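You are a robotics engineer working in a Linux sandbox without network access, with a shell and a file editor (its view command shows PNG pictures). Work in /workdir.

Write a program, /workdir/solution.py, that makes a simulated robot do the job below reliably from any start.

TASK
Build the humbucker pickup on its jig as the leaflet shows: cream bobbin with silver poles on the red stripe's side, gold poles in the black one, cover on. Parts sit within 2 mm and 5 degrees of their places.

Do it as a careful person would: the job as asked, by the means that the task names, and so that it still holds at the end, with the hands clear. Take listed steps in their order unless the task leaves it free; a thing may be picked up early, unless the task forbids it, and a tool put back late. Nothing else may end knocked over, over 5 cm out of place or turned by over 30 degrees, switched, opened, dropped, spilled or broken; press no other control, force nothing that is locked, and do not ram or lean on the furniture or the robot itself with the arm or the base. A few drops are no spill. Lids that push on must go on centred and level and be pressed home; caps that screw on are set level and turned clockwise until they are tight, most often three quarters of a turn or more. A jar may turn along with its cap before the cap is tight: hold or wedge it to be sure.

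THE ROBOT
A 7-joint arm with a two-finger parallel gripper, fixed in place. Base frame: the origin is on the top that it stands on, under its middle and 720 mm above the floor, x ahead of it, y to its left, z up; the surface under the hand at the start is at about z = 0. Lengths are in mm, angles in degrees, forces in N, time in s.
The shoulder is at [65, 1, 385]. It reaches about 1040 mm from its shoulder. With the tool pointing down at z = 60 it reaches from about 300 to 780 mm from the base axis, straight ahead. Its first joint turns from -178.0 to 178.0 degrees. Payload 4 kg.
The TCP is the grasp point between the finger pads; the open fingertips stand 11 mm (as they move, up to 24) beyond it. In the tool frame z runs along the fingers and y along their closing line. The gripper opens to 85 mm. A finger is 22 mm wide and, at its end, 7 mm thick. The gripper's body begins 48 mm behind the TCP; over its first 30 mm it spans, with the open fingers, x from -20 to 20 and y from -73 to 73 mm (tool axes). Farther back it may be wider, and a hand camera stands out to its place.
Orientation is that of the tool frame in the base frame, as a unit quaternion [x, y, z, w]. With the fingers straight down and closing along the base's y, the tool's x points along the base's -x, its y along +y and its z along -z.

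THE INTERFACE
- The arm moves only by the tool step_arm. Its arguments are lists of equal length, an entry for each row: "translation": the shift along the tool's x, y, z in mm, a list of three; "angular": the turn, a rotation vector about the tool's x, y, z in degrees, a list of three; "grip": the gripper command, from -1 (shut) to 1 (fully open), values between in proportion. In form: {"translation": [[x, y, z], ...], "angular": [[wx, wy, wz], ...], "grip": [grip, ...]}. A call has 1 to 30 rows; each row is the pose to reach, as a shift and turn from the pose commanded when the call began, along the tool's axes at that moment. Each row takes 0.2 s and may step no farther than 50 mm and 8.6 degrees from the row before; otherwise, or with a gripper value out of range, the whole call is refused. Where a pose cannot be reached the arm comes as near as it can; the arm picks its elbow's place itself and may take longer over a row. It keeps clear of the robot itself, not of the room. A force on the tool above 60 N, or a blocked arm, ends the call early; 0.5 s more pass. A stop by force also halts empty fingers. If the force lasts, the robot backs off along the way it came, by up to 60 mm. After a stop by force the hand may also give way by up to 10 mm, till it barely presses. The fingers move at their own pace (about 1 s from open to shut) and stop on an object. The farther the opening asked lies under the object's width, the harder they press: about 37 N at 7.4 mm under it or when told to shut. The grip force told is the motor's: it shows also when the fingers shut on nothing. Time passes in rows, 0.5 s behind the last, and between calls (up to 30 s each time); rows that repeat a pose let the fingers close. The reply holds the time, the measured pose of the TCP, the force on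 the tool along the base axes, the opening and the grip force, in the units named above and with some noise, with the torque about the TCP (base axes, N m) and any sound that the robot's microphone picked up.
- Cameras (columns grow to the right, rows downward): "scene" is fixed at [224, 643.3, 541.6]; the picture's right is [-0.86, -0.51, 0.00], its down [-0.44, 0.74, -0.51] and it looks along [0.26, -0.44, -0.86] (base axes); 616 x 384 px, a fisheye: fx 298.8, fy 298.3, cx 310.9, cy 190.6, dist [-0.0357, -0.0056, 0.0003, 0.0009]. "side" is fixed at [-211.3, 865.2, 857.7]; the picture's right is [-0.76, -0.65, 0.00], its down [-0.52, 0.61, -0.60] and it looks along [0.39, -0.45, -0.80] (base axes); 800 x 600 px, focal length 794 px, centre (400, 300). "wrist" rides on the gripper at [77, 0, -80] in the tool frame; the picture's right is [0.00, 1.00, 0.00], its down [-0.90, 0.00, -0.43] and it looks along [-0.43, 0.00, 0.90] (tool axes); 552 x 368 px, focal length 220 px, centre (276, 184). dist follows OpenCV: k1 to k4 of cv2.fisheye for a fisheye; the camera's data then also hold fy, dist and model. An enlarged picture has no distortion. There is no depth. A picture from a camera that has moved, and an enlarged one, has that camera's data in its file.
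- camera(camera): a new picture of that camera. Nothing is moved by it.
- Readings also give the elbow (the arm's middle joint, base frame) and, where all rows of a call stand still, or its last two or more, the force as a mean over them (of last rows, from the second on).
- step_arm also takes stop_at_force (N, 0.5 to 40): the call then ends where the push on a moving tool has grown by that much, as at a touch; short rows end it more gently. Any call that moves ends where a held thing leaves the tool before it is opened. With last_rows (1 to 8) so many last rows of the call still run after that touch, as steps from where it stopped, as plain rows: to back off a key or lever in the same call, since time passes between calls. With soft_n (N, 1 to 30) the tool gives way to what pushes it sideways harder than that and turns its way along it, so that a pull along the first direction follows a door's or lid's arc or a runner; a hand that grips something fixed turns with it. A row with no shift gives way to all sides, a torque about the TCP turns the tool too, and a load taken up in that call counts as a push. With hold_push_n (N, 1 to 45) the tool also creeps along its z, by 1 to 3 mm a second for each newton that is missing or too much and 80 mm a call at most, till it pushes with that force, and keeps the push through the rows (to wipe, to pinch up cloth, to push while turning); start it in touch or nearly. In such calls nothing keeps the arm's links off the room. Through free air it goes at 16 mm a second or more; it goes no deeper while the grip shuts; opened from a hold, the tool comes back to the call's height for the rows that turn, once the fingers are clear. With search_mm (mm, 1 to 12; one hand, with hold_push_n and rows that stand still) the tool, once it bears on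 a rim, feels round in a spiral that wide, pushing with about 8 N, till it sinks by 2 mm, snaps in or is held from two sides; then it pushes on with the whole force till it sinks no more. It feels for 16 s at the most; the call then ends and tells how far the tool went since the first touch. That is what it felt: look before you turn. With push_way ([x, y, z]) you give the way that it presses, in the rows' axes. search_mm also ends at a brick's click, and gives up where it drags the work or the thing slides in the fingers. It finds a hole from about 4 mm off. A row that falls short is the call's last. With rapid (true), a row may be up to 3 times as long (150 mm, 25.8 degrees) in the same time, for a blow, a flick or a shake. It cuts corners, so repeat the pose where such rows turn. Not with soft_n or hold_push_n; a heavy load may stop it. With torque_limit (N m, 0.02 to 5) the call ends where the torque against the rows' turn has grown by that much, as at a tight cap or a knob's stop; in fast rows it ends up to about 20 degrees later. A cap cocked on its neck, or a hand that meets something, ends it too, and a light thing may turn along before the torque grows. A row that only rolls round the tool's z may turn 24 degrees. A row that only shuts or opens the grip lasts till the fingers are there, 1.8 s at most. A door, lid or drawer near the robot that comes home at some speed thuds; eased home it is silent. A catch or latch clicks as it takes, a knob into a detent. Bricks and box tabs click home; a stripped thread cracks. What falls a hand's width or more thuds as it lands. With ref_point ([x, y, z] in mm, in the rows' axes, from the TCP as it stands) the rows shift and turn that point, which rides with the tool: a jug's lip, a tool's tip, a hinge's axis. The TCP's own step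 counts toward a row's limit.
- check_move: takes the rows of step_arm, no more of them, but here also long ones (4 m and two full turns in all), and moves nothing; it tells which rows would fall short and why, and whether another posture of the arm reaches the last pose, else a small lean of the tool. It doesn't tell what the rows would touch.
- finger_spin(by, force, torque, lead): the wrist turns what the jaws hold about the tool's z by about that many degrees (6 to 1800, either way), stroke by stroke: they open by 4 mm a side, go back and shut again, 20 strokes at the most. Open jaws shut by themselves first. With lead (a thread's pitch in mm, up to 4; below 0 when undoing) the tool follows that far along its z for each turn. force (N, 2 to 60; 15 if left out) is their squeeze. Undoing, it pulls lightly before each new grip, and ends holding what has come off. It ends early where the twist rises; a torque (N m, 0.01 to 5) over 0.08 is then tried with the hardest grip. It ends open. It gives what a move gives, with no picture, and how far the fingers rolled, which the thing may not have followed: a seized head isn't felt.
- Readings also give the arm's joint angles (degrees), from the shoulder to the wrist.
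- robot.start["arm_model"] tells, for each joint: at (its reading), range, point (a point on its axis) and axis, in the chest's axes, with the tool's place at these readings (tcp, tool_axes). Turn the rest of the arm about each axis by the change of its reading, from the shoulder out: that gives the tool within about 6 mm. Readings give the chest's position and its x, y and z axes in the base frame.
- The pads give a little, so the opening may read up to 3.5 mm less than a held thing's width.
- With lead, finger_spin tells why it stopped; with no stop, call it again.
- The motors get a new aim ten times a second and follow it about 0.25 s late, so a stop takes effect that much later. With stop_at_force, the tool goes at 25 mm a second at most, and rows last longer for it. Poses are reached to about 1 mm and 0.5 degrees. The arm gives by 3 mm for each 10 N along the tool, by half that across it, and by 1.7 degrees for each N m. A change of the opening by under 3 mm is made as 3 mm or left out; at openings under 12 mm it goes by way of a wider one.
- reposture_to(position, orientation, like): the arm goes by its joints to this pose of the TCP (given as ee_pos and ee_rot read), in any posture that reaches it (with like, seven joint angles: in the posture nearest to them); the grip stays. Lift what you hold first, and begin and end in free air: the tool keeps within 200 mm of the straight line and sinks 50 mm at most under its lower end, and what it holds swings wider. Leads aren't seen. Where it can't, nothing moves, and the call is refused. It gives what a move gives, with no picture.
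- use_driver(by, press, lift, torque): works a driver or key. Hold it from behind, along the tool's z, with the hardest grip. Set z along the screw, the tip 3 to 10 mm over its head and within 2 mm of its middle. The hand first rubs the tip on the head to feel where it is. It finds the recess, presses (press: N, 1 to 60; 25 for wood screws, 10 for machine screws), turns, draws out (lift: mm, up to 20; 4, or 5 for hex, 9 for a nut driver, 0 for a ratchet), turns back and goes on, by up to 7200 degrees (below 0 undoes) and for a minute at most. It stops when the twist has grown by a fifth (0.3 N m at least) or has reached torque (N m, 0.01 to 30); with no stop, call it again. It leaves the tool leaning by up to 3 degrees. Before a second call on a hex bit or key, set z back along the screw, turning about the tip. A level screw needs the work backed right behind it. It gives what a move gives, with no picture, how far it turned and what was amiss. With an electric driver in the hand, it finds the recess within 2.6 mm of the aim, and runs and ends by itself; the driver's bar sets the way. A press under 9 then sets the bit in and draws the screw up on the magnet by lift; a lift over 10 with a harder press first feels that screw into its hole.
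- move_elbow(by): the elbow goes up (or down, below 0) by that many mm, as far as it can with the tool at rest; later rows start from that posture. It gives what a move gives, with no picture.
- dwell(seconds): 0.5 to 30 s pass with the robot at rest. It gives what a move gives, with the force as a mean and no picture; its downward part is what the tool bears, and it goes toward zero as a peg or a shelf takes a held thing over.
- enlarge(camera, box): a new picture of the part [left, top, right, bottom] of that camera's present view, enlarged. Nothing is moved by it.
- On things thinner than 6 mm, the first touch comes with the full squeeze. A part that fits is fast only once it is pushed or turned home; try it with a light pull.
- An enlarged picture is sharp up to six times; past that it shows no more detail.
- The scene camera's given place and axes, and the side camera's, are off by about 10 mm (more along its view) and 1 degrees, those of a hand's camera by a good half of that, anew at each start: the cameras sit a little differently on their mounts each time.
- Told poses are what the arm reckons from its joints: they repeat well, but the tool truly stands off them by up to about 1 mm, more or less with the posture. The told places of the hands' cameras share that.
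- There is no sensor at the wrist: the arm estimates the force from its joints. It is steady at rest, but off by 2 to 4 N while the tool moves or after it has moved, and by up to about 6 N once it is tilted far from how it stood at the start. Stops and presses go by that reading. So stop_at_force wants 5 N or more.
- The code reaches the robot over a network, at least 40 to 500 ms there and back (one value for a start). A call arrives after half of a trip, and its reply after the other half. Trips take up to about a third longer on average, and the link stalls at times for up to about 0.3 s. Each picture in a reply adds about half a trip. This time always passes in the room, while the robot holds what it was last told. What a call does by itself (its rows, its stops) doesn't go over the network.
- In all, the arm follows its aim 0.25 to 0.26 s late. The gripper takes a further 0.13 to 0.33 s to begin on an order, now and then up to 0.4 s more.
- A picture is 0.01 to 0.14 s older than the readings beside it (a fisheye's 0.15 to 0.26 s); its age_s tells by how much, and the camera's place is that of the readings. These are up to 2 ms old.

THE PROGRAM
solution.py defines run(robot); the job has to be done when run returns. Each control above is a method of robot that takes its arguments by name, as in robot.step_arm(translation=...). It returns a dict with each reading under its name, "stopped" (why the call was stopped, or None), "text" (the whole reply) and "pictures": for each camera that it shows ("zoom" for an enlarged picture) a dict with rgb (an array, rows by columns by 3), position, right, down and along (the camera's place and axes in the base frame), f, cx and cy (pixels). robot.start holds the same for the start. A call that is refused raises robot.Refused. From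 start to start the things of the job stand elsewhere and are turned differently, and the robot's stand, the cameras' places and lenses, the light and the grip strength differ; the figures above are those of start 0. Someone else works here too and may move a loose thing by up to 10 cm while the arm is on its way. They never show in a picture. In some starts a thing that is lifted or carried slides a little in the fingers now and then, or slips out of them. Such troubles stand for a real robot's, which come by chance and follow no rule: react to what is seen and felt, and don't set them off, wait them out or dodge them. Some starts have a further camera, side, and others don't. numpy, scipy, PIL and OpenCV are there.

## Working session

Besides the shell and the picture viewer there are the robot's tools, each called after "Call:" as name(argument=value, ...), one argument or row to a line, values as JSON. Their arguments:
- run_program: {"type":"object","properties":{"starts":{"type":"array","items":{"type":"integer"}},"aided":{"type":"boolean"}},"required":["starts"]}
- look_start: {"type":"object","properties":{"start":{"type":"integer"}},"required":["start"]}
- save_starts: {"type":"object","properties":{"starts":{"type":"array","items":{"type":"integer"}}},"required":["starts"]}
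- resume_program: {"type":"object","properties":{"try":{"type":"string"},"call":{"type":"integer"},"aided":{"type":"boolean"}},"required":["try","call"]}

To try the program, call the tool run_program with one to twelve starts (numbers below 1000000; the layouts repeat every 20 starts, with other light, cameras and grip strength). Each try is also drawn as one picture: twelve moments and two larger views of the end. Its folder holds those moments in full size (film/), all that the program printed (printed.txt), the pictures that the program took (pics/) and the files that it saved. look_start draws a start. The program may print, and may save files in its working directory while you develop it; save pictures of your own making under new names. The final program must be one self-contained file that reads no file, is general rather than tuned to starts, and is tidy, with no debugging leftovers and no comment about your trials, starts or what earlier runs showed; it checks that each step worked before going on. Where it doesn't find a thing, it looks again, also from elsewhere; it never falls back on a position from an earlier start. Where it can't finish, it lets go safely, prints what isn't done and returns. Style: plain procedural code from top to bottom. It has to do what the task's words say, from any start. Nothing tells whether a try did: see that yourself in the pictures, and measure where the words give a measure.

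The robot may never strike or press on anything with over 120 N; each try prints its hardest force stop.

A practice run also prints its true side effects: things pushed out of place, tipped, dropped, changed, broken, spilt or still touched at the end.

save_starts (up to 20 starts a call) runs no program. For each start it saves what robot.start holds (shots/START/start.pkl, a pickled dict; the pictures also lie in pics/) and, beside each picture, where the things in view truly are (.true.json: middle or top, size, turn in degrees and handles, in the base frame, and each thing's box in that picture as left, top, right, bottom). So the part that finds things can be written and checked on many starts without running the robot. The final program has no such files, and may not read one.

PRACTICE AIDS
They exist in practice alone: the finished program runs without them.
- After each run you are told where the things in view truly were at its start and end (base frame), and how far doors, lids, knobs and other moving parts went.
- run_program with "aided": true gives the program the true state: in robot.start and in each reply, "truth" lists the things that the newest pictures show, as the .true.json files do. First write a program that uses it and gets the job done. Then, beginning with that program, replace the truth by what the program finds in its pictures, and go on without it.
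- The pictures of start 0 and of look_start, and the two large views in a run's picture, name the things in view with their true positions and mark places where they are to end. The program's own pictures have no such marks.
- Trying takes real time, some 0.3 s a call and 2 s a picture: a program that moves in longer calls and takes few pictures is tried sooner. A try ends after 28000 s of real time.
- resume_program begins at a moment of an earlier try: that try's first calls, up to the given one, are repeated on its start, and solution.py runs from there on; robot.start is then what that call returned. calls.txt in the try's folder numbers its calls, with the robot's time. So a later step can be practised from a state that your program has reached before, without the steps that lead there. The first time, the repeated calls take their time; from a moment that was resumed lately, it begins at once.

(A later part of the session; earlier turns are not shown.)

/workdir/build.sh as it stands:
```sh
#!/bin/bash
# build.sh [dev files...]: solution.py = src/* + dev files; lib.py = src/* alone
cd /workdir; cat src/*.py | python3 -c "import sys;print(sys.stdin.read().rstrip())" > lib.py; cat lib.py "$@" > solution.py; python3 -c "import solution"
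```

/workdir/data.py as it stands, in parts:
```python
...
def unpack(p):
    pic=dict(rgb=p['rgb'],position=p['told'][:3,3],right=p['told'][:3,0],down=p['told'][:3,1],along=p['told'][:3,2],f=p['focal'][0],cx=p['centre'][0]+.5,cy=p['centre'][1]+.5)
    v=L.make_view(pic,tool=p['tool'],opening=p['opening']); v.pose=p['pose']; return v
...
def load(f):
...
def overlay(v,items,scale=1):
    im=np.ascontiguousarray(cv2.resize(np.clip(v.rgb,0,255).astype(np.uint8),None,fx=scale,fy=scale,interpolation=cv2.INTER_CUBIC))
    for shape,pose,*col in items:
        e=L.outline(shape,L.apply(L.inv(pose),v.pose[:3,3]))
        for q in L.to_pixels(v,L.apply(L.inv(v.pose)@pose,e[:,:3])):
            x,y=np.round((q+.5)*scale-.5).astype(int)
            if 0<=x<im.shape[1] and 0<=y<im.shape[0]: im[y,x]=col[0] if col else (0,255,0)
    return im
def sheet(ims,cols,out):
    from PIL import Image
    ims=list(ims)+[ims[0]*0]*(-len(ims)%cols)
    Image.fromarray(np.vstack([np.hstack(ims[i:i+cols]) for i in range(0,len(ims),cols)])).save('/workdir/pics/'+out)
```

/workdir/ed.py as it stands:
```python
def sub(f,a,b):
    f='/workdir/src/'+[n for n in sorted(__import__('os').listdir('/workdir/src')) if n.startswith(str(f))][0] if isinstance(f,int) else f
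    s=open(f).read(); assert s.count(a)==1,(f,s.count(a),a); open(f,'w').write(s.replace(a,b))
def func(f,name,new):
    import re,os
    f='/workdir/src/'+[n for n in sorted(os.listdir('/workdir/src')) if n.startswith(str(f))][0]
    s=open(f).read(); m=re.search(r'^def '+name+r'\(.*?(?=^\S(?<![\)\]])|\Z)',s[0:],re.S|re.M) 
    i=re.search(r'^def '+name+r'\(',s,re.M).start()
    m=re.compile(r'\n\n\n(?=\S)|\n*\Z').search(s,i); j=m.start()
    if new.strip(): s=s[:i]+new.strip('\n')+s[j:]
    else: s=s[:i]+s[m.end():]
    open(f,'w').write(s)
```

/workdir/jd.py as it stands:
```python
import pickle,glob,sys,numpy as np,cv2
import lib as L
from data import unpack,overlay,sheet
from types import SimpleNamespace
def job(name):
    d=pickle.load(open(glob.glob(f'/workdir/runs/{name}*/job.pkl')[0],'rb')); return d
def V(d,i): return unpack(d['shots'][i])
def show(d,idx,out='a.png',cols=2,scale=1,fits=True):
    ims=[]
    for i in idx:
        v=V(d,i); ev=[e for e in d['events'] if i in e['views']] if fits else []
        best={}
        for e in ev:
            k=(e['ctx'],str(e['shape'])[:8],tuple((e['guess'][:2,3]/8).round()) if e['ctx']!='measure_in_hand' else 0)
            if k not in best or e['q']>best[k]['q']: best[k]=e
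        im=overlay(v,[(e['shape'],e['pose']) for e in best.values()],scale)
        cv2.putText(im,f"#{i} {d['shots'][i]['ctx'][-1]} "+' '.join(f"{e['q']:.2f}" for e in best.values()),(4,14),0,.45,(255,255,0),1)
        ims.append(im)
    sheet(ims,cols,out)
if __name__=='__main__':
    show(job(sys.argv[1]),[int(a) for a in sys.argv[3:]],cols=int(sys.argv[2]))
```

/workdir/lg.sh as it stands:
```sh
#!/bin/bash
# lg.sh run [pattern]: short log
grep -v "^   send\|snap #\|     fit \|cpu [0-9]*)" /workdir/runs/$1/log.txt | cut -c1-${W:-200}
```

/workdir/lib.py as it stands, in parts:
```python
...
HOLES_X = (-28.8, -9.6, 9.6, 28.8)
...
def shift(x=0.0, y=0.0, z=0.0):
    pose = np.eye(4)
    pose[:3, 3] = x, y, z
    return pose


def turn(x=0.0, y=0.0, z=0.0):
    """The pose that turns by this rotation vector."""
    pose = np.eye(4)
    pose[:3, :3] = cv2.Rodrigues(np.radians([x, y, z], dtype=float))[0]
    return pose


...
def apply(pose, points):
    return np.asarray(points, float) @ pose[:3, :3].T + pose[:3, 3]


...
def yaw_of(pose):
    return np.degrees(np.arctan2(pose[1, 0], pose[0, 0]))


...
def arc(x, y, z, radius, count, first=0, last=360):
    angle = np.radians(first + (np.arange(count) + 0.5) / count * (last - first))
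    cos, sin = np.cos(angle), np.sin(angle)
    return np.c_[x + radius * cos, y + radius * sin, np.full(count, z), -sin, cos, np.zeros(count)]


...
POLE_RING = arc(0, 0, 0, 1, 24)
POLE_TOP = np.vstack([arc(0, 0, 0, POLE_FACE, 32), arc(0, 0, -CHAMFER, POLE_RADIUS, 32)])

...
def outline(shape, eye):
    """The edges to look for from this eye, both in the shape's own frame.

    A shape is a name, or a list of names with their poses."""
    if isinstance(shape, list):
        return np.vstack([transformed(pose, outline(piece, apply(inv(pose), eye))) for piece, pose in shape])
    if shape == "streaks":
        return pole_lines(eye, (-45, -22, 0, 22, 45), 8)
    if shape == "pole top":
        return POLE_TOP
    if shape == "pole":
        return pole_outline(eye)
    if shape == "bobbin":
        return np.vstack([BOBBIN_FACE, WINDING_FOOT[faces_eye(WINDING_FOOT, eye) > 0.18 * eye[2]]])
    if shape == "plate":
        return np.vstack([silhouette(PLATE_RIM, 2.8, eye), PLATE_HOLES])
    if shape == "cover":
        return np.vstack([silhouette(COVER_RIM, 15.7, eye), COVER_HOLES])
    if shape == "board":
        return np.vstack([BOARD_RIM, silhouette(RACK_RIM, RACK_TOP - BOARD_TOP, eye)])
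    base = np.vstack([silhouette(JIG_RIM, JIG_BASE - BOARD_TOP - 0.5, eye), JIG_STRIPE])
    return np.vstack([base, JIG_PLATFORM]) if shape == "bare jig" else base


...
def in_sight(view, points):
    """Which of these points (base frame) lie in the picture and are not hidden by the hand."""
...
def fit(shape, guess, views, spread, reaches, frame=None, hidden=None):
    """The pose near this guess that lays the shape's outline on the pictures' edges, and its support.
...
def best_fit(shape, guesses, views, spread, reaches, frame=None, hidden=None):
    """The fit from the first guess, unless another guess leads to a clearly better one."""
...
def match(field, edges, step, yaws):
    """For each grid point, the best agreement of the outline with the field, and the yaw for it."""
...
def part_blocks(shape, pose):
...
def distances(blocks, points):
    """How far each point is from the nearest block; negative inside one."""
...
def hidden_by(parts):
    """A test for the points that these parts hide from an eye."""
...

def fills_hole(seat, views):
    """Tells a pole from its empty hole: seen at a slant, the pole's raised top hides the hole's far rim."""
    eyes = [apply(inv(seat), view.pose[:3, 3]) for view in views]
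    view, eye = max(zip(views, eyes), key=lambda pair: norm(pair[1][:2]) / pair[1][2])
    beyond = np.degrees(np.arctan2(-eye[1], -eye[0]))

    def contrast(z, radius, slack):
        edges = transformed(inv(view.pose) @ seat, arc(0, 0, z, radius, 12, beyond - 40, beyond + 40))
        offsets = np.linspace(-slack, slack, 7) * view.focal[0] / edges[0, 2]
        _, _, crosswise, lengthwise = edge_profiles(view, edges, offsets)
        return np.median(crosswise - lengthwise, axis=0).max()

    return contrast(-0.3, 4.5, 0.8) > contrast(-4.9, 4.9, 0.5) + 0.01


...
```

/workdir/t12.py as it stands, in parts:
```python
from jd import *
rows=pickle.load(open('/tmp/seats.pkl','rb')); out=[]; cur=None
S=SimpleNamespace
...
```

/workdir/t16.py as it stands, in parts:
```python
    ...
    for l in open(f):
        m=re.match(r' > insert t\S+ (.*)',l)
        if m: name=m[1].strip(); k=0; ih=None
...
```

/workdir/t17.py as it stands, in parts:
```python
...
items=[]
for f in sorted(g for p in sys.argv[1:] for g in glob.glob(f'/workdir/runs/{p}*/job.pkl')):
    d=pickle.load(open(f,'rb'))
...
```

```bash
cd /workdir && W=170 ./lg.sh 018_start210 | grep -v 'loose \(cover\|silver\)' | grep -n -B22 -A105 -m1 'not seen at its seat'
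```

```text
227- > fit_jig t423.4
228-    jig True [ 420.7 -180.4    0. ] yaw 179.9 tilt 0.0 
229- > seen_at_seat t423.4 gold pole
230-    at seat [-0.02  0.02 -0.43  0.    0.    0.  ] gold pole q0.85 [ 430.3 -191.5   51. ] yaw 179.6 tilt 0.0
231-> try_step t423.4 gold pole
232- > pick t423.4 gold pole gold pole
233-    plan {'cost': 0.0, 'regrasp': False, 'opening': 19.5} goal [ 602.3 -203.    44.1] yaw -0.1 tilt 0.0
234-  > confirm t429.8 gold pole
235-    confirmed gold pole q0.68 [ 602.2 -202.8   27.9] yaw 179.9 tilt 0.0
236- > insert t437.9 gold pole
237-    plan {'cost': 0.0, 'yaw': 180.0, 'play': 4.0} goal [ 410.9 -191.3   72.1] yaw -0.4 tilt 0.2
238-  > measure_in_hand t442.1
239-    in hand True [-0.35 -0.14 16.53 -0.06 -0.58 -0.  ] gold pole q0.68 [ 410.9 -190.8   79.1] yaw -0.3 tilt 0.5
240-  > fit_jig t442.1
241-    jig True [ 420.1 -180.4    0. ] yaw 180.0 tilt 0.0 
242-  > lower_in t442.1
243-    lowered True  play 4.0 off [-0.22 -0.16  3.99]
244-  > let_go t448.4
245- > fit_jig t452.1
246-    jig True [ 419.8 -180.5    0. ] yaw 179.9 tilt 0.0 
247- > seen_at_seat t452.1 gold pole
248-    at seat None
249:! try_step: the gold pole is not seen at its seat
250-> clear_up t452.1 gold pole
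251- > examine t452.1 pole
252-  > look_at_jig t455.3
253-    plan {'cost': 0.3} goal [ 343.4 -134.   125. ] yaw -90.1 tilt 0.0
254-    plan {'cost': 0.3} goal [ 496.4 -134.2  125. ] yaw -90.1 tilt 0.0
255-   > fit_jig t461.4
256-    jig True [ 420.2 -180.6    0. ] yaw 179.9 tilt 0.0 
257-  > seen_at_seat t461.4 silver pole
258-    at seat [ 0.06  0.07 -0.48  0.    0.    0.  ] silver pole q0.61 [ 449.4 -170.    50.3] yaw -179.8 tilt 0.0
259-  > seen_at_seat t461.4 silver pole
260-    at seat [-0.01 -0.04 -0.27  0.    0.    0.  ] silver pole q0.57 [ 430.3 -169.9   50.5] yaw -179.8 tilt 0.0
261-  > seen_at_seat t461.4 silver pole
262-    at seat [-0.14  0.18 -0.39  0.    0.    0.  ] silver pole q0.64 [ 411.2 -170.2   50.4] yaw -179.8 tilt 0.0
263-  > seen_at_seat t461.4 silver pole
264-    at seat [ 0.03  0.27 -0.23  0.    0.    0.  ] silver pole q0.68 [ 391.8 -170.3   50.6] yaw -179.8 tilt 0.0
265-  > seen_at_seat t461.4 gold pole
266-    at seat [-0.23 -0.05 -1.2   0.    0.   -0.  ] gold pole q0.75 [ 449.2 -192.4   50.8] yaw 179.8 tilt 0.0
267-  > seen_at_seat t461.4 gold pole
268-    at seat [-0.36 -0.31 -1.07  0.    0.   -0.  ] gold pole q0.72 [ 430.1 -192.    50.9] yaw 179.8 tilt 0.0
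269-  > seen_at_seat t461.4 gold pole
270-    at seat None
271-  > seen_at_seat t461.4 gold pole
272-    at seat None
273- > look_for t461.4 gold pole
274-  > look_closely t461.4 pole
275-   > inspect t461.4
276-    loose gold pole q0.68 [340.8 -55.1  18.8] yaw 179.9 tilt 0.0
277-    loose gold pole q0.54 [ 403.9 -195.1   65.8] yaw 179.9 tilt 0.0
278-> try_step t467.0 gold pole
279- > pick t467.0 gold pole gold pole
280-    plan {'cost': 0.0, 'regrasp': False, 'opening': 19.5} goal [340.8 -55.1  35. ] yaw -75.1 tilt 0.0
281-  > confirm t505.9 gold pole
282-    confirmed gold pole q0.68 [341.1 -54.4  18.8] yaw 179.9 tilt 0.0
283- > insert t514.1 gold pole
284- ! insert: no free way was found
285-! try_step: no free way was found
286-> clear_up t514.1 gold pole
287- > fit_jig t514.1
288-    jig False [ 420.2 -180.6    0. ] yaw 179.9 tilt 0.0 
289- > look_at_jig t514.1
290-    plan {'cost': 0.0} goal [ 343.8 -134.   125. ] yaw -90.1 tilt 0.0
291-    plan {'cost': 0.0} goal [ 496.8 -134.4  125. ] yaw -90.1 tilt 0.0
292-  > fit_jig t520.9
293-    jig True [ 420.2 -180.7    0. ] yaw 179.9 tilt 0.0 
294- > set_down t520.9
295-  > measure_in_hand t520.9
296-    in hand True [ 0.22 -0.15 16.87 -0.02 -0.05 -0.  ] gold pole q0.68 [ 497.2 -134.9  107.6] yaw -90.2 tilt 0.1
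297-    plan {'cost': 1.3} goal [ 548.9 -232.8   45. ] yaw -30.1 tilt 0.1
298-  > measure_in_hand t526.7
299-    in hand True [ 0.24 -0.12 17.02 -0.05 -0.18 -0.  ] gold pole q0.68 [ 549.1 -233.    57.6] yaw -30.5 tilt 0.1
300-  > let_go t531.8
301- > look_for t536.7 gold pole
302-  > look_closely t536.7 pole
303-   > inspect t536.7
304-    loose gold pole q0.74 [ 549.4 -232.8   28.2] yaw 179.9 tilt 0.0
305-    loose gold pole q0.54 [ 403.9 -195.1   65.8] yaw 179.9 tilt 0.0
306-> try_step t544.9 gold pole
307- > pick t544.9 gold pole gold pole
308-    plan {'cost': 0.0, 'regrasp': False, 'opening': 19.5} goal [ 549.4 -232.8   44.4] yaw -90.1 tilt 0.0
309-  > confirm t579.9 gold pole
310-    confirmed gold pole q0.74 [ 549.6 -233.    28.2] yaw 179.9 tilt 0.0
311- > insert t588.2 gold pole
312- ! insert: no free way was found
313-! try_step: no free way was found
314-> clear_up t588.2 gold pole
315- > fit_jig t588.2
316-    jig False [ 420.2 -180.7    0. ] yaw 179.9 tilt 0.0 
317- > look_at_jig t588.2
318-    plan {'cost': 0.0} goal [ 496.7 -134.4  125. ] yaw -90.1 tilt 0.0
319-    plan {'cost': 0.0} goal [ 343.7 -134.1  125. ] yaw -90.1 tilt 0.0
320-  > fit_jig t595.5
321-    jig True [ 420.3 -180.7    0. ] yaw 179.9 tilt 0.0 
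322- > set_down t595.5
323-  > measure_in_hand t595.5
324-    in hand True [-0.2  -0.2  16.82  0.12 -0.25 -0.  ] gold pole q0.74 [ 344.6 -133.4  107.2] yaw -90.0 tilt 0.3
325-    plan {'cost': 1.1} goal [ 289.  -246.5   44.9] yaw -60.1 tilt 0.3
326-  > measure_in_hand t600.9
327-    in hand True [-0.3  -0.19 16.98  0.1  -0.49 -0.  ] gold pole q0.74 [ 289.  -245.6   57.8] yaw -60.4 tilt 0.1
328-  > let_go t606.1
329- > look_for t611.0 gold pole
330-  > look_closely t611.0 pole
331-   > inspect t611.0
332-    loose gold pole q0.79 [ 289.8 -246.3   28.4] yaw 179.9 tilt 0.0
333-    loose gold pole q0.54 [ 403.9 -195.1   65.8] yaw 179.9 tilt 0.0
334-> try_step t621.9 gold pole
335- > pick t621.9 gold pole gold pole
336-    plan {'cost': 0.0, 'regrasp': False, 'opening': 19.5} goal [ 289.8 -246.3   44.6] yaw -90.1 tilt 0.0
337-  > confirm t657.5 gold pole
338-    confirmed gold pole q0.79 [ 289.8 -246.2   28.4] yaw 179.9 tilt 0.0
339- > insert t665.7 gold pole
340- ! insert: no free way was found
341-! try_step: no free way was found
342-> clear_up t665.7 gold pole
343- > fit_jig t665.7
344-    jig False [ 420.3 -180.7    0. ] yaw 179.9 tilt 0.0 
345- > look_at_jig t665.7
346-    plan {'cost': 0.0} goal [ 343.8 -134.2  125. ] yaw -90.1 tilt 0.0
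347-    plan {'cost': 0.0} goal [ 496.8 -134.4  125. ] yaw -90.1 tilt 0.0
348-  > fit_jig t673.0
349-    jig True [ 420.2 -180.7    0. ] yaw 179.9 tilt 0.0 
350- > set_down t673.0
351-  > measure_in_hand t673.0
352-    in hand True [-0.15 -0.13 16.3  -0.26  0.09  0.  ] gold pole q0.79 [ 497.1 -134.5  108.6] yaw -90.1 tilt 0.2
353-    plan {'cost': 1.3} goal [ 549.2 -233.1   44.4] yaw -30.1 tilt 0.3
354-  > measure_in_hand t679.5
```

```bash
cd /workdir && grep -n -A75 'lowered True  play 4.0 off \[-0.22 -0.16' runs/018_start210/log.txt | grep -v '   send' | cut -c1-150 | grep -v 'fit \(jig\|assem\|bobbin\)' | tail -48; W=170 ./lg.sh 018_start204 | sed -n '172,215p'
```

```text
814-    plan {'cost': 0.3} goal [ 496.4 -134.2  125. ] yaw -90.1 tilt 0.0
815-   snap #80 ['look_at_jig'] f464
816-   > fit_jig t461.4
821-    jig True [ 420.2 -180.6    0. ] yaw 179.9 tilt 0.0 
822-  > seen_at_seat t461.4 silver pole
823-     fit pole #[79, 80] q0.61 moved [ 0.06  0.07 -0.48  0.    0.    0.  ]
824-     fit pole #[79, 80] q0.54 moved [-0.04  0.1  -2.55  0.    0.    0.  ]
825-     fit pole #[79, 80] q0.09 moved [0.07 0.13 1.49 0.   0.   0.  ]
826-     fit pole #[79, 80] q0.09 moved [ 0.17  0.14 -1.26  0.    0.    0.  ]
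827-     fit pole #[79, 80] q0.10 moved [0.11 0.05 0.8  0.   0.   0.  ]
828-     fit pole #[79, 80] q0.10 moved [ 0.13  0.07 -1.12  0.    0.    0.  ]
829-    at seat [ 0.06  0.07 -0.48  0.    0.    0.  ] silver pole q0.61 [ 449.4 -170.    50.3] yaw -179.8 tilt 0.0
830-  > seen_at_seat t461.4 silver pole
831-     fit pole #[79, 80] q0.57 moved [-0.01 -0.04 -0.27  0.    0.    0.  ]
832-     fit pole #[79, 80] q0.56 moved [-0.03  0.03 -3.08  0.    0.    0.  ]
833-     fit pole #[79, 80] q0.18 moved [ 0.    0.08 -2.29  0.    0.    0.  ]
834-     fit pole #[79, 80] q-0.05 moved [-0.04  0.09  1.04  0.    0.    0.  ]
835-     fit pole #[79, 80] q0.14 moved [0.02 0.03 0.73 0.   0.   0.  ]
836-     fit pole #[79, 80] q0.13 moved [ 0.03  0.06 -1.11  0.    0.    0.  ]
837-    at seat [-0.01 -0.04 -0.27  0.    0.    0.  ] silver pole q0.57 [ 430.3 -169.9   50.5] yaw -179.8 tilt 0.0
838-  > seen_at_seat t461.4 silver pole
839-     fit pole #[79, 80] q0.64 moved [-0.14  0.18 -0.39  0.    0.    0.  ]
840-     fit pole #[79, 80] q0.57 moved [ 0.07  0.2  -2.45  0.    0.    0.  ]
841-     fit pole #[79, 80] q0.10 moved [ 0.05  0.29 -1.57  0.    0.    0.  ]
842-     fit pole #[79, 80] q-0.11 moved [0.04 0.22 0.08 0.   0.   0.  ]
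843-     fit pole #[79, 80] q0.15 moved [-0.06  0.14  0.8   0.    0.    0.  ]
844-     fit pole #[79, 80] q0.15 moved [-0.05  0.17 -1.03  0.    0.    0.  ]
845-    at seat [-0.14  0.18 -0.39  0.    0.    0.  ] silver pole q0.64 [ 411.2 -170.2   50.4] yaw -179.8 tilt 0.0
846-  > seen_at_seat t461.4 silver pole
847-     fit pole #[79, 80] q0.68 moved [ 0.03  0.27 -0.23  0.    0.    0.  ]
848-    at seat [ 0.03  0.27 -0.23  0.    0.    0.  ] silver pole q0.68 [ 391.8 -170.3   50.6] yaw -179.8 tilt 0.0
849-  > seen_at_seat t461.4 gold pole
850-     fit pole #[79, 80] q0.75 moved [-0.23 -0.05 -1.2   0.    0.   -0.  ]
851-    at seat [-0.23 -0.05 -1.2   0.    0.   -0.  ] gold pole q0.75 [ 449.2 -192.4   50.8] yaw 179.8 tilt 0.0
852-  > seen_at_seat t461.4 gold pole
853-     fit pole #[79, 80] q0.72 moved [-0.36 -0.31 -1.07  0.    0.   -0.  ]
854-    at seat [-0.36 -0.31 -1.07  0.    0.   -0.  ] gold pole q0.72 [ 430.1 -192.    50.9] yaw 179.8 tilt 0.0
855-  > seen_at_seat t461.4 gold pole
856-     fit pole #[79, 80] q0.53 moved [-0.13 -0.29 -0.06  0.    0.   -0.  ]
857-     fit pole #[79, 80] q0.47 moved [ 0.04 -0.26 -2.4   0.    0.   -0.  ]
858-     fit pole #[79, 80] q0.13 moved [ 0.02 -0.23 -1.22  0.    0.   -0.  ]
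859-     fit pole #[79, 80] q0.04 moved [ 0.01 -0.23  1.05  0.    0.   -0.  ]
860-     fit pole #[79, 80] q0.02 moved [-0.07 -0.25 -0.85  0.    0.   -0.  ]
861-     fit pole #[79, 80] q0.14 moved [-0.05 -0.23 -0.26  0.    0.   -0.  ]
862-    at seat None
863-  > seen_at_seat t461.4 gold pole
864-     fit pole #[79, 80] q0.34 moved [ 0.15  0.01 -1.22  0.    0.   -0.  ]
865-     fit pole #[79, 80] q-0.01 moved [ 0.    0.14  0.36  0.    0.   -0.  ]
  > let_go t367.3
 > fit_jig t371.3
    jig True [423.8 240.    0. ] yaw -134.9 tilt 0.0 
 > seen_at_seat t371.3 silver pole
    at seat [ 0.02 -0.23 -0.27  0.    0.   -0.  ] silver pole q0.66 [408.9 241.2  51.4] yaw -134.7 tilt 0.0
> try_step t371.3 silver pole
 > pick t371.3 silver pole silver pole
 ! pick: no free way was found
! try_step: no free way was found
> clear_up t374.0 silver pole
 > look_for t374.0 silver pole
  > look_closely t374.0 pole
   > inspect t374.0
    loose cover q0.92 [560.8 301.   25. ] yaw -3.4 tilt 0.0
    loose cover q0.61 [423.3 240.2  45.3] yaw -135.6 tilt 0.0
    loose gold pole q0.83 [652.8 353.6  28.3] yaw -135.0 tilt 0.0
    loose gold pole q0.76 [349.5 307.7  19.1] yaw -135.0 tilt 0.0
    loose gold pole q0.73 [665.5 374.9  19. ] yaw -135.0 tilt 0.0
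    loose gold pole q0.68 [300.9 236.   27.9] yaw -135.0 tilt 0.0
    loose silver pole q0.39 [444.7 340.3  13.8] yaw -171.5 tilt 0.0 LYING
> try_step t384.0 silver pole
 > pick t384.0 silver pole silver pole
 ! pick: no free way was found
! try_step: no free way was found
> clear_up t388.3 silver pole
 > look_for t389.6 silver pole
  > look_closely t389.6 pole
   > inspect t389.6
    loose cover q0.92 [560.8 301.   25. ] yaw -3.4 tilt 0.0
    loose cover q0.61 [423.3 240.2  45.3] yaw -135.6 tilt 0.0
    loose gold pole q0.83 [652.8 353.6  28.3] yaw -135.0 tilt 0.0
    loose gold pole q0.76 [349.5 307.7  19.1] yaw -135.0 tilt 0.0
    loose gold pole q0.73 [665.5 374.9  19. ] yaw -135.0 tilt 0.0
    loose gold pole q0.68 [300.9 236.   27.9] yaw -135.0 tilt 0.0
    loose silver pole q0.45 [444.9 340.6  13.8] yaw -173.2 tilt 0.0 LYING
> try_step t397.0 silver pole
 > pick t397.0 silver pole silver pole
 ! pick: no free way was found
! try_step: no free way was found
> clear_up t401.1 silver pole
 > look_for t402.9 silver pole
  > look_closely t402.9 pole
   > inspect t402.9
    loose cover q0.92 [560.8 301.   25. ] yaw -3.4 tilt 0.0
```

```bash
cd /workdir && python3 - <<'E'
from jd import *
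d=pickle.load(open('/workdir/runs/018_start210/job.pkl','rb')); 
for i in range(76,84): print(i,d['shots'][i]['ctx'])
show(d,[78,79,80,81],cols=2,fits=False)
d=pickle.load(open('/workdir/runs/018_start204/job.pkl','rb')); n=len(d['shots'])
print([(i,s['ctx'][-1]) for i,s in enumerate(d['shots'])][36:])
show(d,[39,40,n-2,n-1],out='b.png',cols=2,fits=False)
E
```

```text
76 ['try_step', 'insert']
77 ['try_step']
78 ['try_step']
79 ['clear_up', 'examine', 'look_at_jig']
80 ['clear_up', 'examine', 'look_at_jig']
81 ['clear_up', 'look_for', 'look_closely', 'inspect']
82 ['clear_up', 'look_for', 'look_closely', 'inspect']
83 ['try_step', 'pick', 'confirm']
[(36, 'try_step'), (37, 'try_step'), (38, 'look_at_jig'), (39, 'look_at_jig'), (40, 'confirm'), (41, 'inspect'), (42, 'inspect'), (43, 'confirm'), (44, 'measure_in_hand'), (45, 'insert'), (46, 'try_step'), (47, 'try_step'), (48, 'confirm'), (49, 'measure_in_hand'), (50, 'insert'), (51, 'try_step'), (52, 'try_step'), (53, 'confirm'), (54, 'measure_in_hand'), (55, 'insert'), (56, 'try_step'), (57, 'try_step'), (58, 'inspect'), (59, 'inspect'), (60, 'inspect'), (61, 'inspect'), (62, 'inspect'), (63, 'inspect'), (64, 'inspect'), (65, 'inspect'), (66, 'inspect'), (67, 'inspect'), (68, 'inspect'), (69, 'inspect'), (70, 'inspect'), (71, 'inspect'), (72, 'inspect'), (73, 'inspect'), (74, 'inspect'), (75, 'inspect'), (76, 'inspect'), (77, 'inspect'), (78, 'inspect'), (79, 'inspect'), (80, 'inspect'), (81, 'inspect')]
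```

View /workdir/pics/a.png

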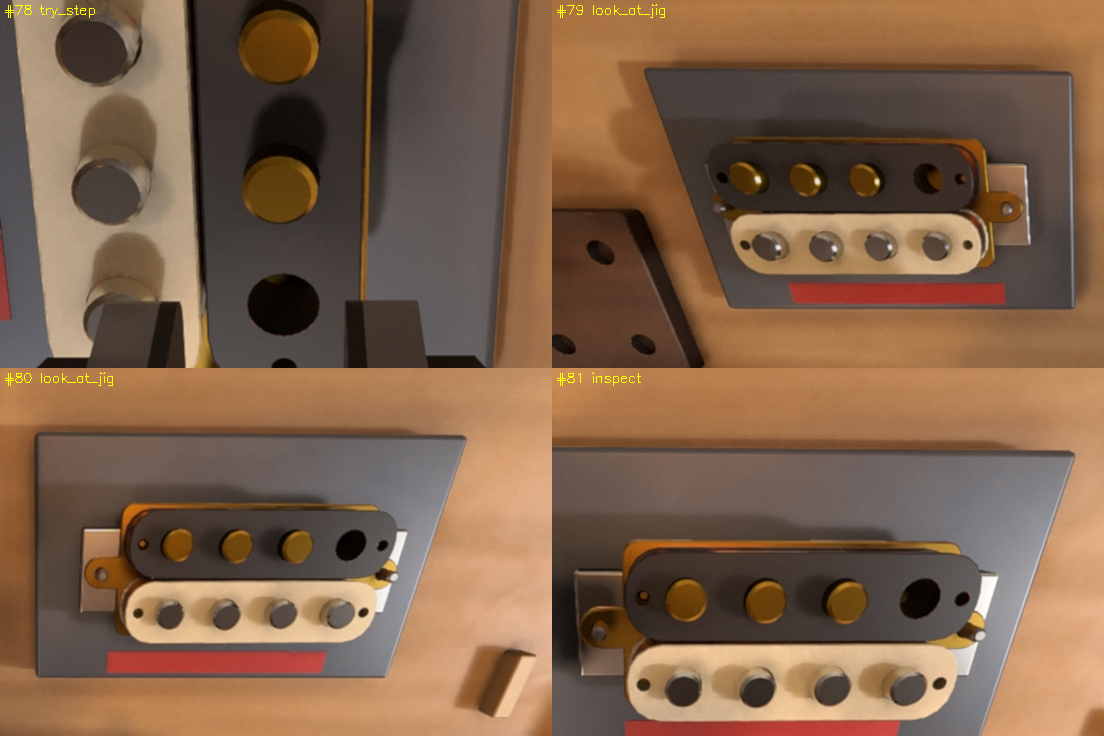

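View /workdir/pics/b.png

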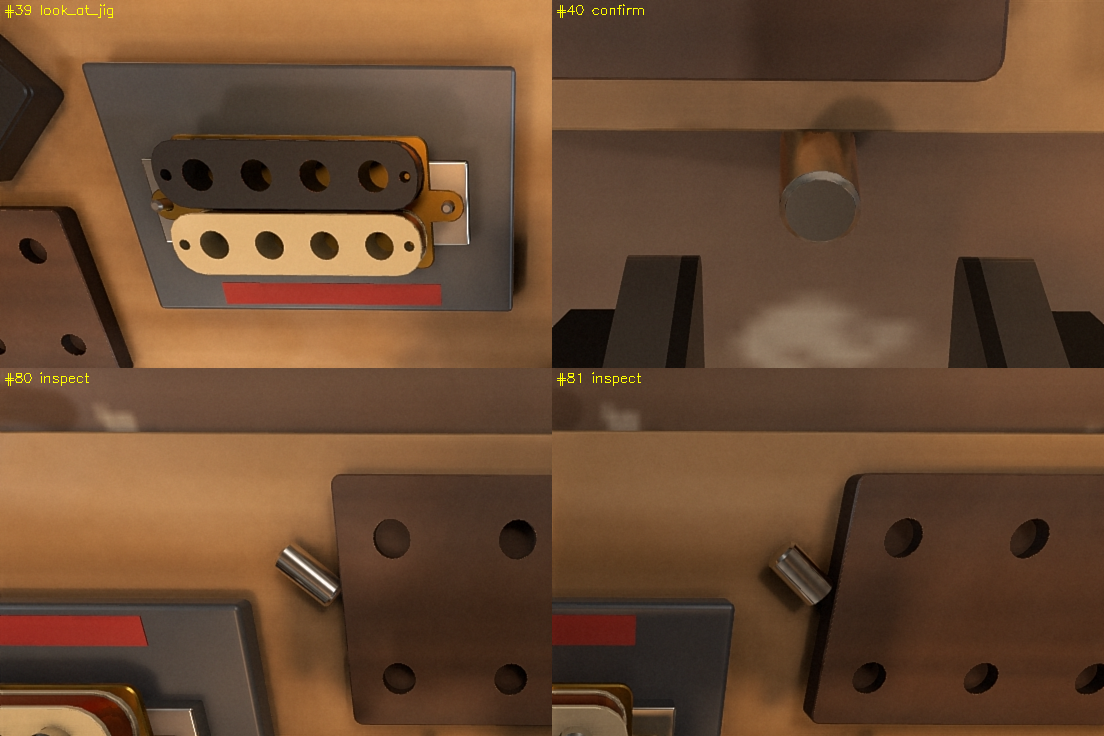

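```bash
cd /workdir
cat > t19.py <<'E'
# dataset of pole seats: (views, seat, label)
import pickle,glob,sys,re,numpy as np
from lib import *
items=[]
for f in sorted(g for p in sys.argv[1:] for g in glob.glob(f'/workdir/runs/{p}*/job.pkl')):
    d=pickle.load(open(f,'rb')); run=f.split('/')[-2]
    # poles put in so far at each snap, from the log
    placed=[]; at={}; seatxy=None
    for l in open(f.replace('job.pkl','log.txt')):
        m=re.match(r' > insert t\S+ (.*)',l)
        if m: name=m[1].strip()
        m=re.match(r'\s+plan .*\'play\'.*goal \[(.*?)\]',l)
        if m: goal=np.array(m[1].split(),float)
        if re.match(r'\s+lowered True',l) and 'pole' in name: placed=placed+[goal[:2]]
        m=re.match(r'\s+snap #(\d+)',l)
        if m: at[int(m[1])]=placed
    groups={}
    for e in d['events']:
        if e['ctx']=='seen_at_seat' and e['shape']=='pole':
            groups.setdefault(tuple(e['views']),{}).setdefault(tuple(e['guess'][:2,3].round(2)),e['guess'])
    for vs,g in groups.items():
        seats=list(g.values())
        if len(vs)==1:
            s=seats[0]; loc=(inv(d['jig'])@s)[:2,3]
            seats+= [s@shift(x) for x in (-19.2,19.2) if abs(loc[0]+x)<36]
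        for k,s in enumerate(seats):
            lab=any(norm(p-s[:2,3])<9 for p in at[vs[0]])
            gold=(inv(d['jig'])@s)[1,3]>0
            items.append(dict(run=run,vs=vs,seat=s,label=lab,gold=gold,own=len(vs)==2 or k==0,shots=[d['shots'][i] for i in vs]))
pickle.dump(items,open('seats.pkl','wb')); print(len(items),sum(i['label'] for i in items))
E
python3 t19.py 013 017 018
cat > t20.py <<'E'
import pickle,numpy as np
from lib import *
import lib as L
from data import unpack
np.set_printoptions(precision=2,suppress=True,linewidth=200)
items=pickle.load(open('seats.pkl','rb'))
_o=L.outline
RINGS={'ring':arc(0,0,0,4.9,32),'rim':arc(0,0,-0.6,4.7,32)}
L.outline=lambda s,e: RINGS[s] if isinstance(s,str) and s in RINGS else _o(s,e)
out=[];cache={}
for it in items:
    views=[cache.setdefault((it['run'],i),None) or cache.__setitem__((it['run'],i),unpack(s)) or cache[(it['run'],i)] for i,s in zip(it['vs'],it['shots'])]
    if len(cache)>6: cache.clear()
    seat=it['seat']
    if not all(in_sight(v,apply(seat,arc(0,0,z,6,8)[:,:3])).all() for v in views for z in (0,-5)): continue
    pose,q=fit('pole',seat,views,(0.3,0.3,2,0,0,0),(1.5,1,0.7,0.5))
    sp=(0.3,0.3,0.3,0,0,0)
    top=fit('pole top',seat,views,sp,(1,0.7,0.5))[1]
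    rim=fit('rim',seat,views,sp,(1,0.7,0.5))[1]
    hole=fit('ring',seat@shift(z=-4.9),views,sp,(1,0.7,0.5))[1]
    out.append((it['label'],it['gold'],len(views),it['own'],fills_hole(seat,views),q,pose[2,3]-seat[2,3],top,rim,hole,it['run'],it['vs']))
pickle.dump(out,open('seatf.pkl','wb'))
A=np.array([o[:10] for o in out],float)
for n in (1,2):
  for g in (0,1):
    for lab in (1,0):
        a=A[(A[:,0]==lab)&(A[:,1]==g)&(A[:,2]==n)]
        if not len(a): continue
        print('views',n,'gold',g,'pole',lab,len(a),'old wrong',int((a[:,4]!=lab).sum()))
        for k,name in ((5,'q'),(6,'dz'),(7,'top'),(8,'rim'),(9,'hole')): print('    ',name,np.percentile(a[:,k],[0,2,50,98,100]),end='')
        print('\n     top-hole',np.percentile(a[:,7]-a[:,9],[0,2,50,98,100]),'rim-hole',np.percentile(a[:,8]-a[:,9],[0,2,50,98,100]))
E
python3 t20.py
```

```text
1152 840
views 1 gold 0 pole 1 218 old wrong 2
     q [0.38 0.4  0.52 0.66 0.68]     dz [-1.93 -1.09 -0.29  0.93  1.7 ]     top [0.54 0.58 0.68 0.77 0.81]     rim [0.2  0.3  0.67 0.82 0.86]     hole [0.03 0.12 0.25 0.45 0.63]
     top-hole [0.12 0.2  0.43 0.59 0.66] rim-hole [-0.1   0.07  0.41  0.6   0.69]
views 1 gold 0 pole 0 70 old wrong 0
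     q [-0.05 -0.02  0.04  0.49  0.71]     dz [-3.39 -3.18 -0.48  1.02  1.21]     top [-0.11 -0.11 -0.06  0.04  0.82]     rim [-0.12 -0.12 -0.06  0.03  0.77]     hole [0.86 0.91 0.97 0.98 0.98]
     top-hole [-1.08 -1.07 -1.03 -0.88 -0.04] rim-hole [-1.09 -1.08 -1.03 -0.9  -0.08]
views 1 gold 1 pole 1 209 old wrong 5
     q [0.41 0.47 0.6  0.71 0.72]     dz [-2.75 -1.84 -0.11  1.13  1.41]     top [0.18 0.43 0.82 0.9  0.92]     rim [0.17 0.38 0.93 0.95 0.96]     hole [0.3  0.33 0.49 0.67 0.95]
     top-hole [-0.74 -0.06  0.32  0.46  0.52] rim-hole [-0.73 -0.21  0.43  0.56  0.62]
views 1 gold 1 pole 0 58 old wrong 0
     q [-0.03  0.01  0.06  0.45  0.5 ]     dz [-2.72 -2.67 -0.12  1.01  1.06]     top [-0.08 -0.07 -0.03  0.05  0.38]     rim [-0.06 -0.06 -0.02  0.08  0.59]     hole [0.25 0.88 0.95 0.97 0.97]
     top-hole [-1.05 -1.03 -0.97 -0.55 -0.28] rim-hole [-1.02 -1.02 -0.96 -0.36 -0.27]
views 2 gold 0 pole 1 233 old wrong 0
     q [0.35 0.39 0.48 0.57 0.59]     dz [-1.34 -0.68 -0.19  0.16  0.22]     top [0.44 0.56 0.67 0.78 0.81]     rim [0.33 0.53 0.73 0.83 0.88]     hole [0.22 0.38 0.53 0.62 0.65]
     top-hole [-0.04  0.01  0.15  0.28  0.4 ] rim-hole [-0.13  0.02  0.19  0.32  0.38]
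views 2 gold 0 pole 0 3 old wrong 1
     q [0.45 0.45 0.46 0.48 0.48]     dz [-4.1  -4.1  -4.01 -0.16 -0.  ]     top [-0.05 -0.05  0.02  0.64  0.66]     rim [-0.05 -0.04  0.03  0.66  0.68]     hole [0.53 0.55 0.99 0.99 0.99]
     top-hole [-1.04 -1.03 -0.97  0.09  0.13] rim-hole [-1.03 -1.03 -0.96  0.11  0.15]
views 2 gold 1 pole 1 134 old wrong 1
     q [0.49 0.52 0.59 0.72 0.74]     dz [-1.2  -0.67 -0.05  0.31  0.39]     top [0.48 0.69 0.81 0.88 0.88]     rim [0.56 0.65 0.88 0.92 0.92]     hole [0.46 0.49 0.64 0.71 0.72]
     top-hole [-0.24  0.03  0.19  0.28  0.3 ] rim-hole [-0.16  0.07  0.24  0.36  0.37]
views 2 gold 1 pole 0 102 old wrong 0
     q [0.11 0.18 0.43 0.5  0.52]     dz [-4.07 -3.91 -3.01 -0.97  0.66]     top [-0.04 -0.02  0.1   0.31  0.37]     rim [-0.08 -0.05  0.07  0.45  0.45]     hole [0.61 0.91 0.95 0.97 0.97]
     top-hole [-1.01 -0.98 -0.83 -0.61 -0.41] rim-hole [-1.03 -1.01 -0.87 -0.51 -0.43]
```

```bash
cd /workdir && python3 - <<'E'
import pickle,numpy as np
from jd import *
out=pickle.load(open('seatf.pkl','rb'))
bad=[o for o in out if (o[0] and (o[7]-o[9]<-0.05 or o[7]<0.45 or not o[4])) or (not o[0] and (o[7]-o[9]>-0.5))]
for o in bad: print(o[:5],np.round(o[5:10],2),o[10:])
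items=pickle.load(open('seats.pkl','rb'))
ims=[]
for run,vs in sorted({(o[10],o[11]) for o in bad if len(o[11])==1 and abs(o[7]-o[9]+0.5)<0.5 or o[7]-o[9]<-.5})[:6]:
    its=[i for i in items if i['run']==run and i['vs']==vs]
    im=overlay(unpack(its[0]['shots'][0]),[('pole top',i['seat']) for i in its],1); cv2.putText(im,f'{run} {vs}',(4,14),0,.5,(255,255,0),1); ims.append(im)
sheet(ims,2,'a.png')
E
```

```text
(False, np.False_, 1, True, np.False_) [ 0.71 -1.07  0.82  0.77  0.86] ('013_start18', (94,))
(False, np.True_, 1, False, np.False_) [ 0.5  -1.76  0.38  0.59  0.88] ('013_start18', (99,))
(False, np.False_, 2, True, np.True_) [ 0.48 -0.    0.66  0.68  0.53] ('013_start18', (105, 106))
(True, np.True_, 1, False, np.True_) [ 0.69 -1.88  0.87  0.52  0.94] ('013_start2', (83,))
(False, np.True_, 1, False, np.False_) [ 0.02  0.33 -0.03 -0.02  0.25] ('013_start5', (88,))
(True, np.True_, 1, True, np.False_) [ 0.68 -2.75  0.2   0.22  0.95] ('013_start5', (100,))
(True, np.True_, 1, False, np.False_) [ 0.66 -1.82  0.42  0.36  0.6 ] ('013_start5', (100,))
(True, np.True_, 1, True, np.False_) [ 0.63 -1.85  0.28  0.37  0.3 ] ('013_start8', (81,))
(True, np.True_, 1, False, np.False_) [ 0.47 -2.18  0.18  0.17  0.53] ('013_start8', (81,))
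(True, np.False_, 2, True, np.True_) [ 0.42 -1.34  0.44  0.33  0.46] ('017_start17', (62, 63))
(True, np.False_, 1, True, np.False_) [ 0.58 -1.93  0.77  0.47  0.58] ('017_start25', (73,))
(True, np.False_, 1, False, np.False_) [ 0.66 -0.75  0.73  0.8   0.38] ('018_start202', (67,))
(True, np.True_, 1, True, np.False_) [ 0.69 -2.62  0.23  0.35  0.93] ('018_start210', (78,))
(True, np.True_, 2, True, np.True_) [ 0.56 -1.06  0.48  0.56  0.72] ('018_start210', (79, 80))
(True, np.True_, 2, True, np.False_) [ 0.49 -0.23  0.5   0.6   0.7 ] ('018_start210', (79, 80))
(False, np.True_, 2, True, np.False_) [ 0.27 -1.42  0.2   0.18  0.61] ('018_start210', (79, 80))
```

View /workdir/pics/a.png

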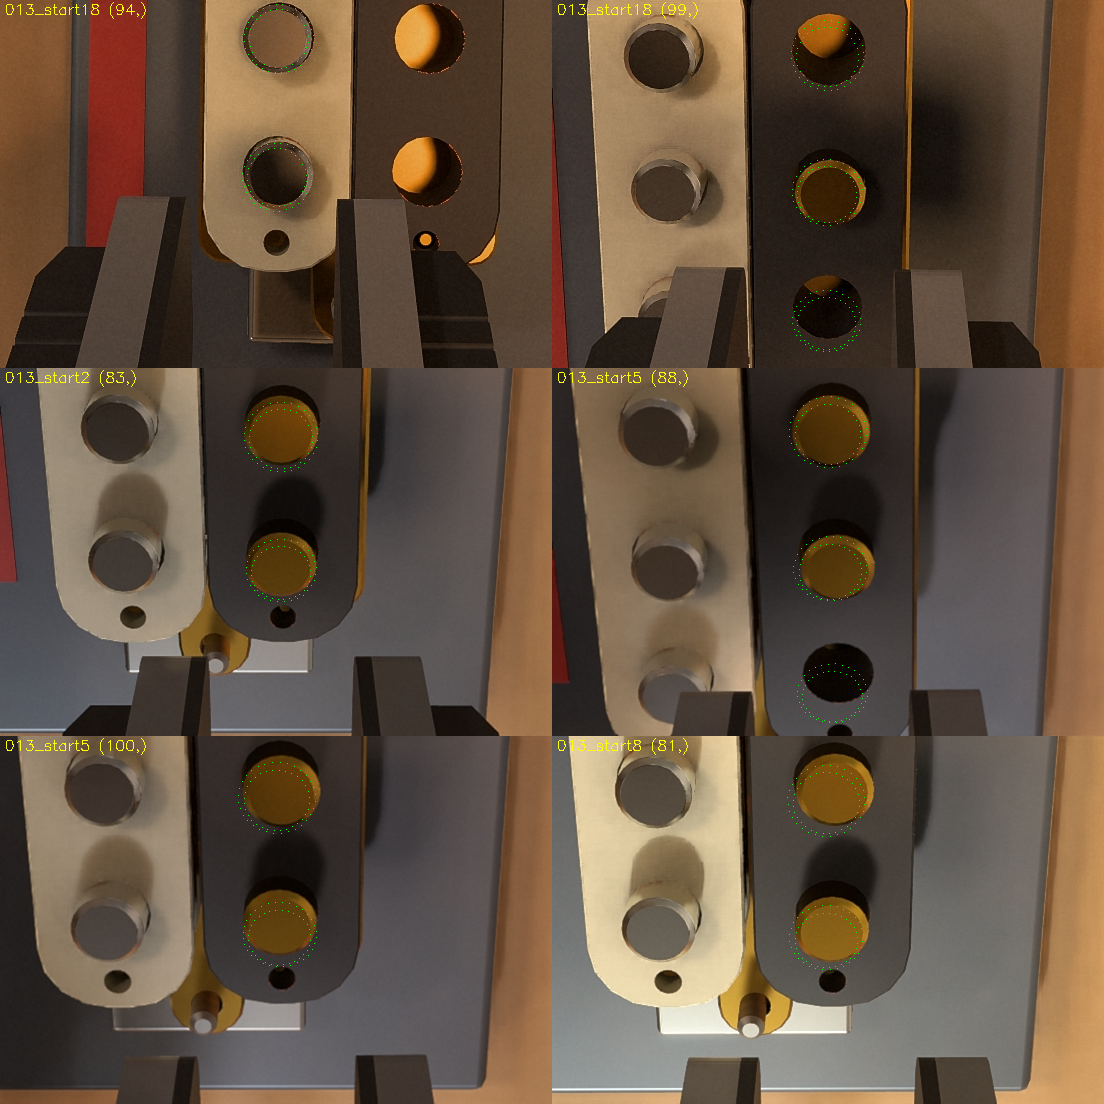

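```bash
cd /workdir && cat > t21.py <<'E'
import pickle,glob,sys,re,numpy as np
from lib import *
from data import unpack
from types import SimpleNamespace as NS
np.set_printoptions(precision=2,suppress=True,linewidth=200)
rows=[]
for f in sorted(g for p in sys.argv[1:] for g in glob.glob(f'/workdir/runs/{p}*/job.pkl')):
    d=pickle.load(open(f,'rb')); run=f.split('/')[-2]
    placed=[]; at={}
    for l in open(f.replace('job.pkl','log.txt')):
        m=re.match(r' > insert t\S+ (.*)',l)
        if m: name=m[1].strip()
        m=re.match(r'\s+plan .*\'play\'.*goal \[(.*?)\]',l)
        if m: goal=np.array(m[1].split(),float)
        if re.match(r'\s+lowered True',l) and 'pole' in name: placed=placed+[goal[:2]]
        m=re.match(r'\s+snap #(\d+)',l)
        if m: at[int(m[1])]=placed
    for i in range(len(d['shots'])-1):
        if d['shots'][i]['ctx']==['try_step']==d['shots'][i+1]['ctx']:
            ev=[e for e in d['events'] if e['views']==[i+1]]
            bob=[e for e in d['events'] if e['views']==[i] and e['shape']=='bobbin']
            if not ev or ev[0]['shape']!='pole' or not bob: continue
            seat=ev[0]['guess']; v,v2=unpack(d['shots'][i]),unpack(d['shots'][i+1])
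            b=min(bob,key=lambda e:abs(apply(inv(e['guess']),seat[:3,3])[1]))
            x=min(HOLES_X,key=lambda x:abs(x-apply(inv(b['guess']),seat[:3,3])[0]))
            seats=[e['guess']@shift(h,0,4.9) for e in bob for h in HOLES_X]
            poles=[NS(shape='pole',pose=s) for s in seats if any(norm(p-s[:2,3])<9 for p in at[i])]
            bobs=[NS(shape='bobbin',pose=e['guess']) for e in bob]
            h1=hidden_by(poles+bobs); pb=[k for p in poles for k in part_blocks('pole',p.pose)]
            h2=lambda eye,pts: h1(eye,pts)|(distances(pb,pts)<1.5)
            top,q=best_fit('pole top',[seat@shift(a) for a in (0,1,-1)],[v2],(1,1,0,0,0,0),(1.5,1,0.7,0.5,0.4))
            if q<0.55: continue
            res=[b['guess'],b['pose']]+[fit('bobbin',b['guess'],[v],sp,(1.5,1,0.7,0.5,0.4),hidden=h)[0] for h,sp in ((h1,(1,1,.7,0,0,1)),(h2,(1,1,.7,0,0,1)),(h2,(1,1,.3,0,0,1)))]
            eye=v2.pose[:3,3]; R=turn(z=-yaw_of(v2.tool))[:3,:3]; o=[]
            for r in res:
                p=apply(r,(x,0,4.9)); ray=top[:3,3]-eye; t=eye+ray*(p[2]-eye[2])/ray[2]
                o.append((R@(p-t))[:2])
            rows.append(((inv(d['jig'])@seat)[1,3]>0,np.array(o)))
for g in (0,1):
    A=np.array([r[1] for r in rows if r[0]==g]); print('gold',g,len(A))
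    for k,n in enumerate(['nominal','as run','+new hidden','no filled holes','same, z .3']): print('  ',n,A[:,k].mean(0),A[:,k].std(0),np.sort(norm(A[:,k],axis=1))[-5:])
E
python3 t21.py 013 017 018
```

```text
gold 0 139
   nominal [-0.38  0.17] [0.4  0.45] [1.52 1.61 1.62 1.63 1.75]
   as run [-0.14  0.05] [0.3  0.21] [0.75 0.76 0.76 0.78 0.89]
   +new hidden [-0.15  0.04] [0.31 0.21] [0.72 0.74 0.84 0.89 1.09]
   no filled holes [-0.16  0.05] [0.38 0.2 ] [0.81 0.89 0.9  0.91 1.02]
   same, z .3 [-0.14  0.05] [0.38 0.2 ] [0.79 0.83 0.89 0.89 0.98]
gold 1 132
   nominal [-0.3   0.05] [0.51 0.55] [1.61 1.7  1.82 1.83 1.91]
   as run [-0.14  0.05] [0.35 0.23] [0.95 1.09 1.43 1.7  1.81]
   +new hidden [-0.13  0.1 ] [0.35 0.29] [1.11 1.13 1.25 1.57 1.81]
   no filled holes [-0.02  0.09] [0.32 0.3 ] [0.88 0.88 0.96 1.1  1.27]
   same, z .3 [-0.02  0.1 ] [0.35 0.3 ] [0.9  0.92 0.96 1.18 1.2 ]
```

```bash
cd /workdir && python3 - <<'E'
from ed import *
sub(2,'''    if shape == "pole top":
        return POLE_TOP
''','''    if shape == "pole top":
        return POLE_TOP
    if shape == "hole":
        return POLE_HOLE
''')
sub(2,'''POLE_TOP = np.vstack(''','''POLE_HOLE = arc(0, 0, -4.9, 4.9, 32)
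POLE_TOP = np.vstack(''')
func(9,'fills_hole','''
def fills_hole(seat, views):
    """Tells a pole from its empty hole by the height at which views from either side show a ring."""
    top, hole = (fit(ring, seat, views, (0.8, 0.8, 0.4, 0, 0, 0), (1.5, 1, 0.7, 0.5))[1]
                 for ring in ("pole top", "hole"))
    return top > hole - 0.3
''')
E
./build.sh; cat > t22.py <<'E'
import pickle,numpy as np
from lib import *
from data import unpack
np.set_printoptions(precision=2,suppress=True,linewidth=200)
items=[i for i in pickle.load(open('seats.pkl','rb')) if len(i['vs'])==2 and not (i['run']=='013_start18')]
rng=np.random.default_rng(0); out=[]; key=None
for it in items:
    if key!=(it['run'],it['vs']): key=(it['run'],it['vs']); views=[unpack(s) for s in it['shots']]
    for k in range(3):
        seat=it['seat']@shift(*rng.normal(0,(.5,.4,.3))*(k>0))
        out.append((it['label'],it['gold'],k>0,*(fit(r,seat,views,(0.8,0.8,0.4,0,0,0),(1.5,1,0.7,0.5))[1] for r in('pole top','hole'))))
A=np.array(out,float)
for g in (0,1):
  for lab in (1,0):
    for k in (0,1):
        a=A[(A[:,0]==lab)&(A[:,1]==g)&(A[:,2]==k)]
        if len(a): print('gold',g,'pole',lab,'noise',k,len(a),'top',np.percentile(a[:,3],[0,2,50,98,100]),'hole',np.percentile(a[:,4],[0,2,50,98,100]),'d',np.percentile(a[:,3]-a[:,4],[0,2,50,98,100]))
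E
python3 t22.py
```

```text
gold 0 pole 1 noise 0 228 top [0.53 0.57 0.67 0.78 0.81] hole [0.23 0.38 0.53 0.63 0.66] d [-0.04  0.01  0.15  0.27  0.39]
gold 0 pole 1 noise 1 456 top [0.31 0.55 0.67 0.78 0.82] hole [0.21 0.34 0.54 0.63 0.66] d [-0.2  -0.    0.15  0.31  0.4 ]
gold 1 pole 1 noise 0 132 top [0.52 0.7  0.82 0.88 0.88] hole [0.48 0.51 0.65 0.71 0.72] d [-0.19  0.03  0.18  0.28  0.29]
gold 1 pole 1 noise 1 264 top [0.42 0.61 0.81 0.88 0.88] hole [0.33 0.42 0.64 0.72 0.74] d [-0.28  0.02  0.19  0.4   0.46]
gold 1 pole 0 noise 0 96 top [0.01 0.03 0.32 0.37 0.38] hole [0.89 0.92 0.95 0.97 0.97] d [-0.93 -0.92 -0.63 -0.58 -0.58]
gold 1 pole 0 noise 1 192 top [-0.07 -0.01  0.31  0.38  0.38] hole [0.68 0.92 0.95 0.97 0.97] d [-1.02 -0.95 -0.64 -0.57 -0.45]
```

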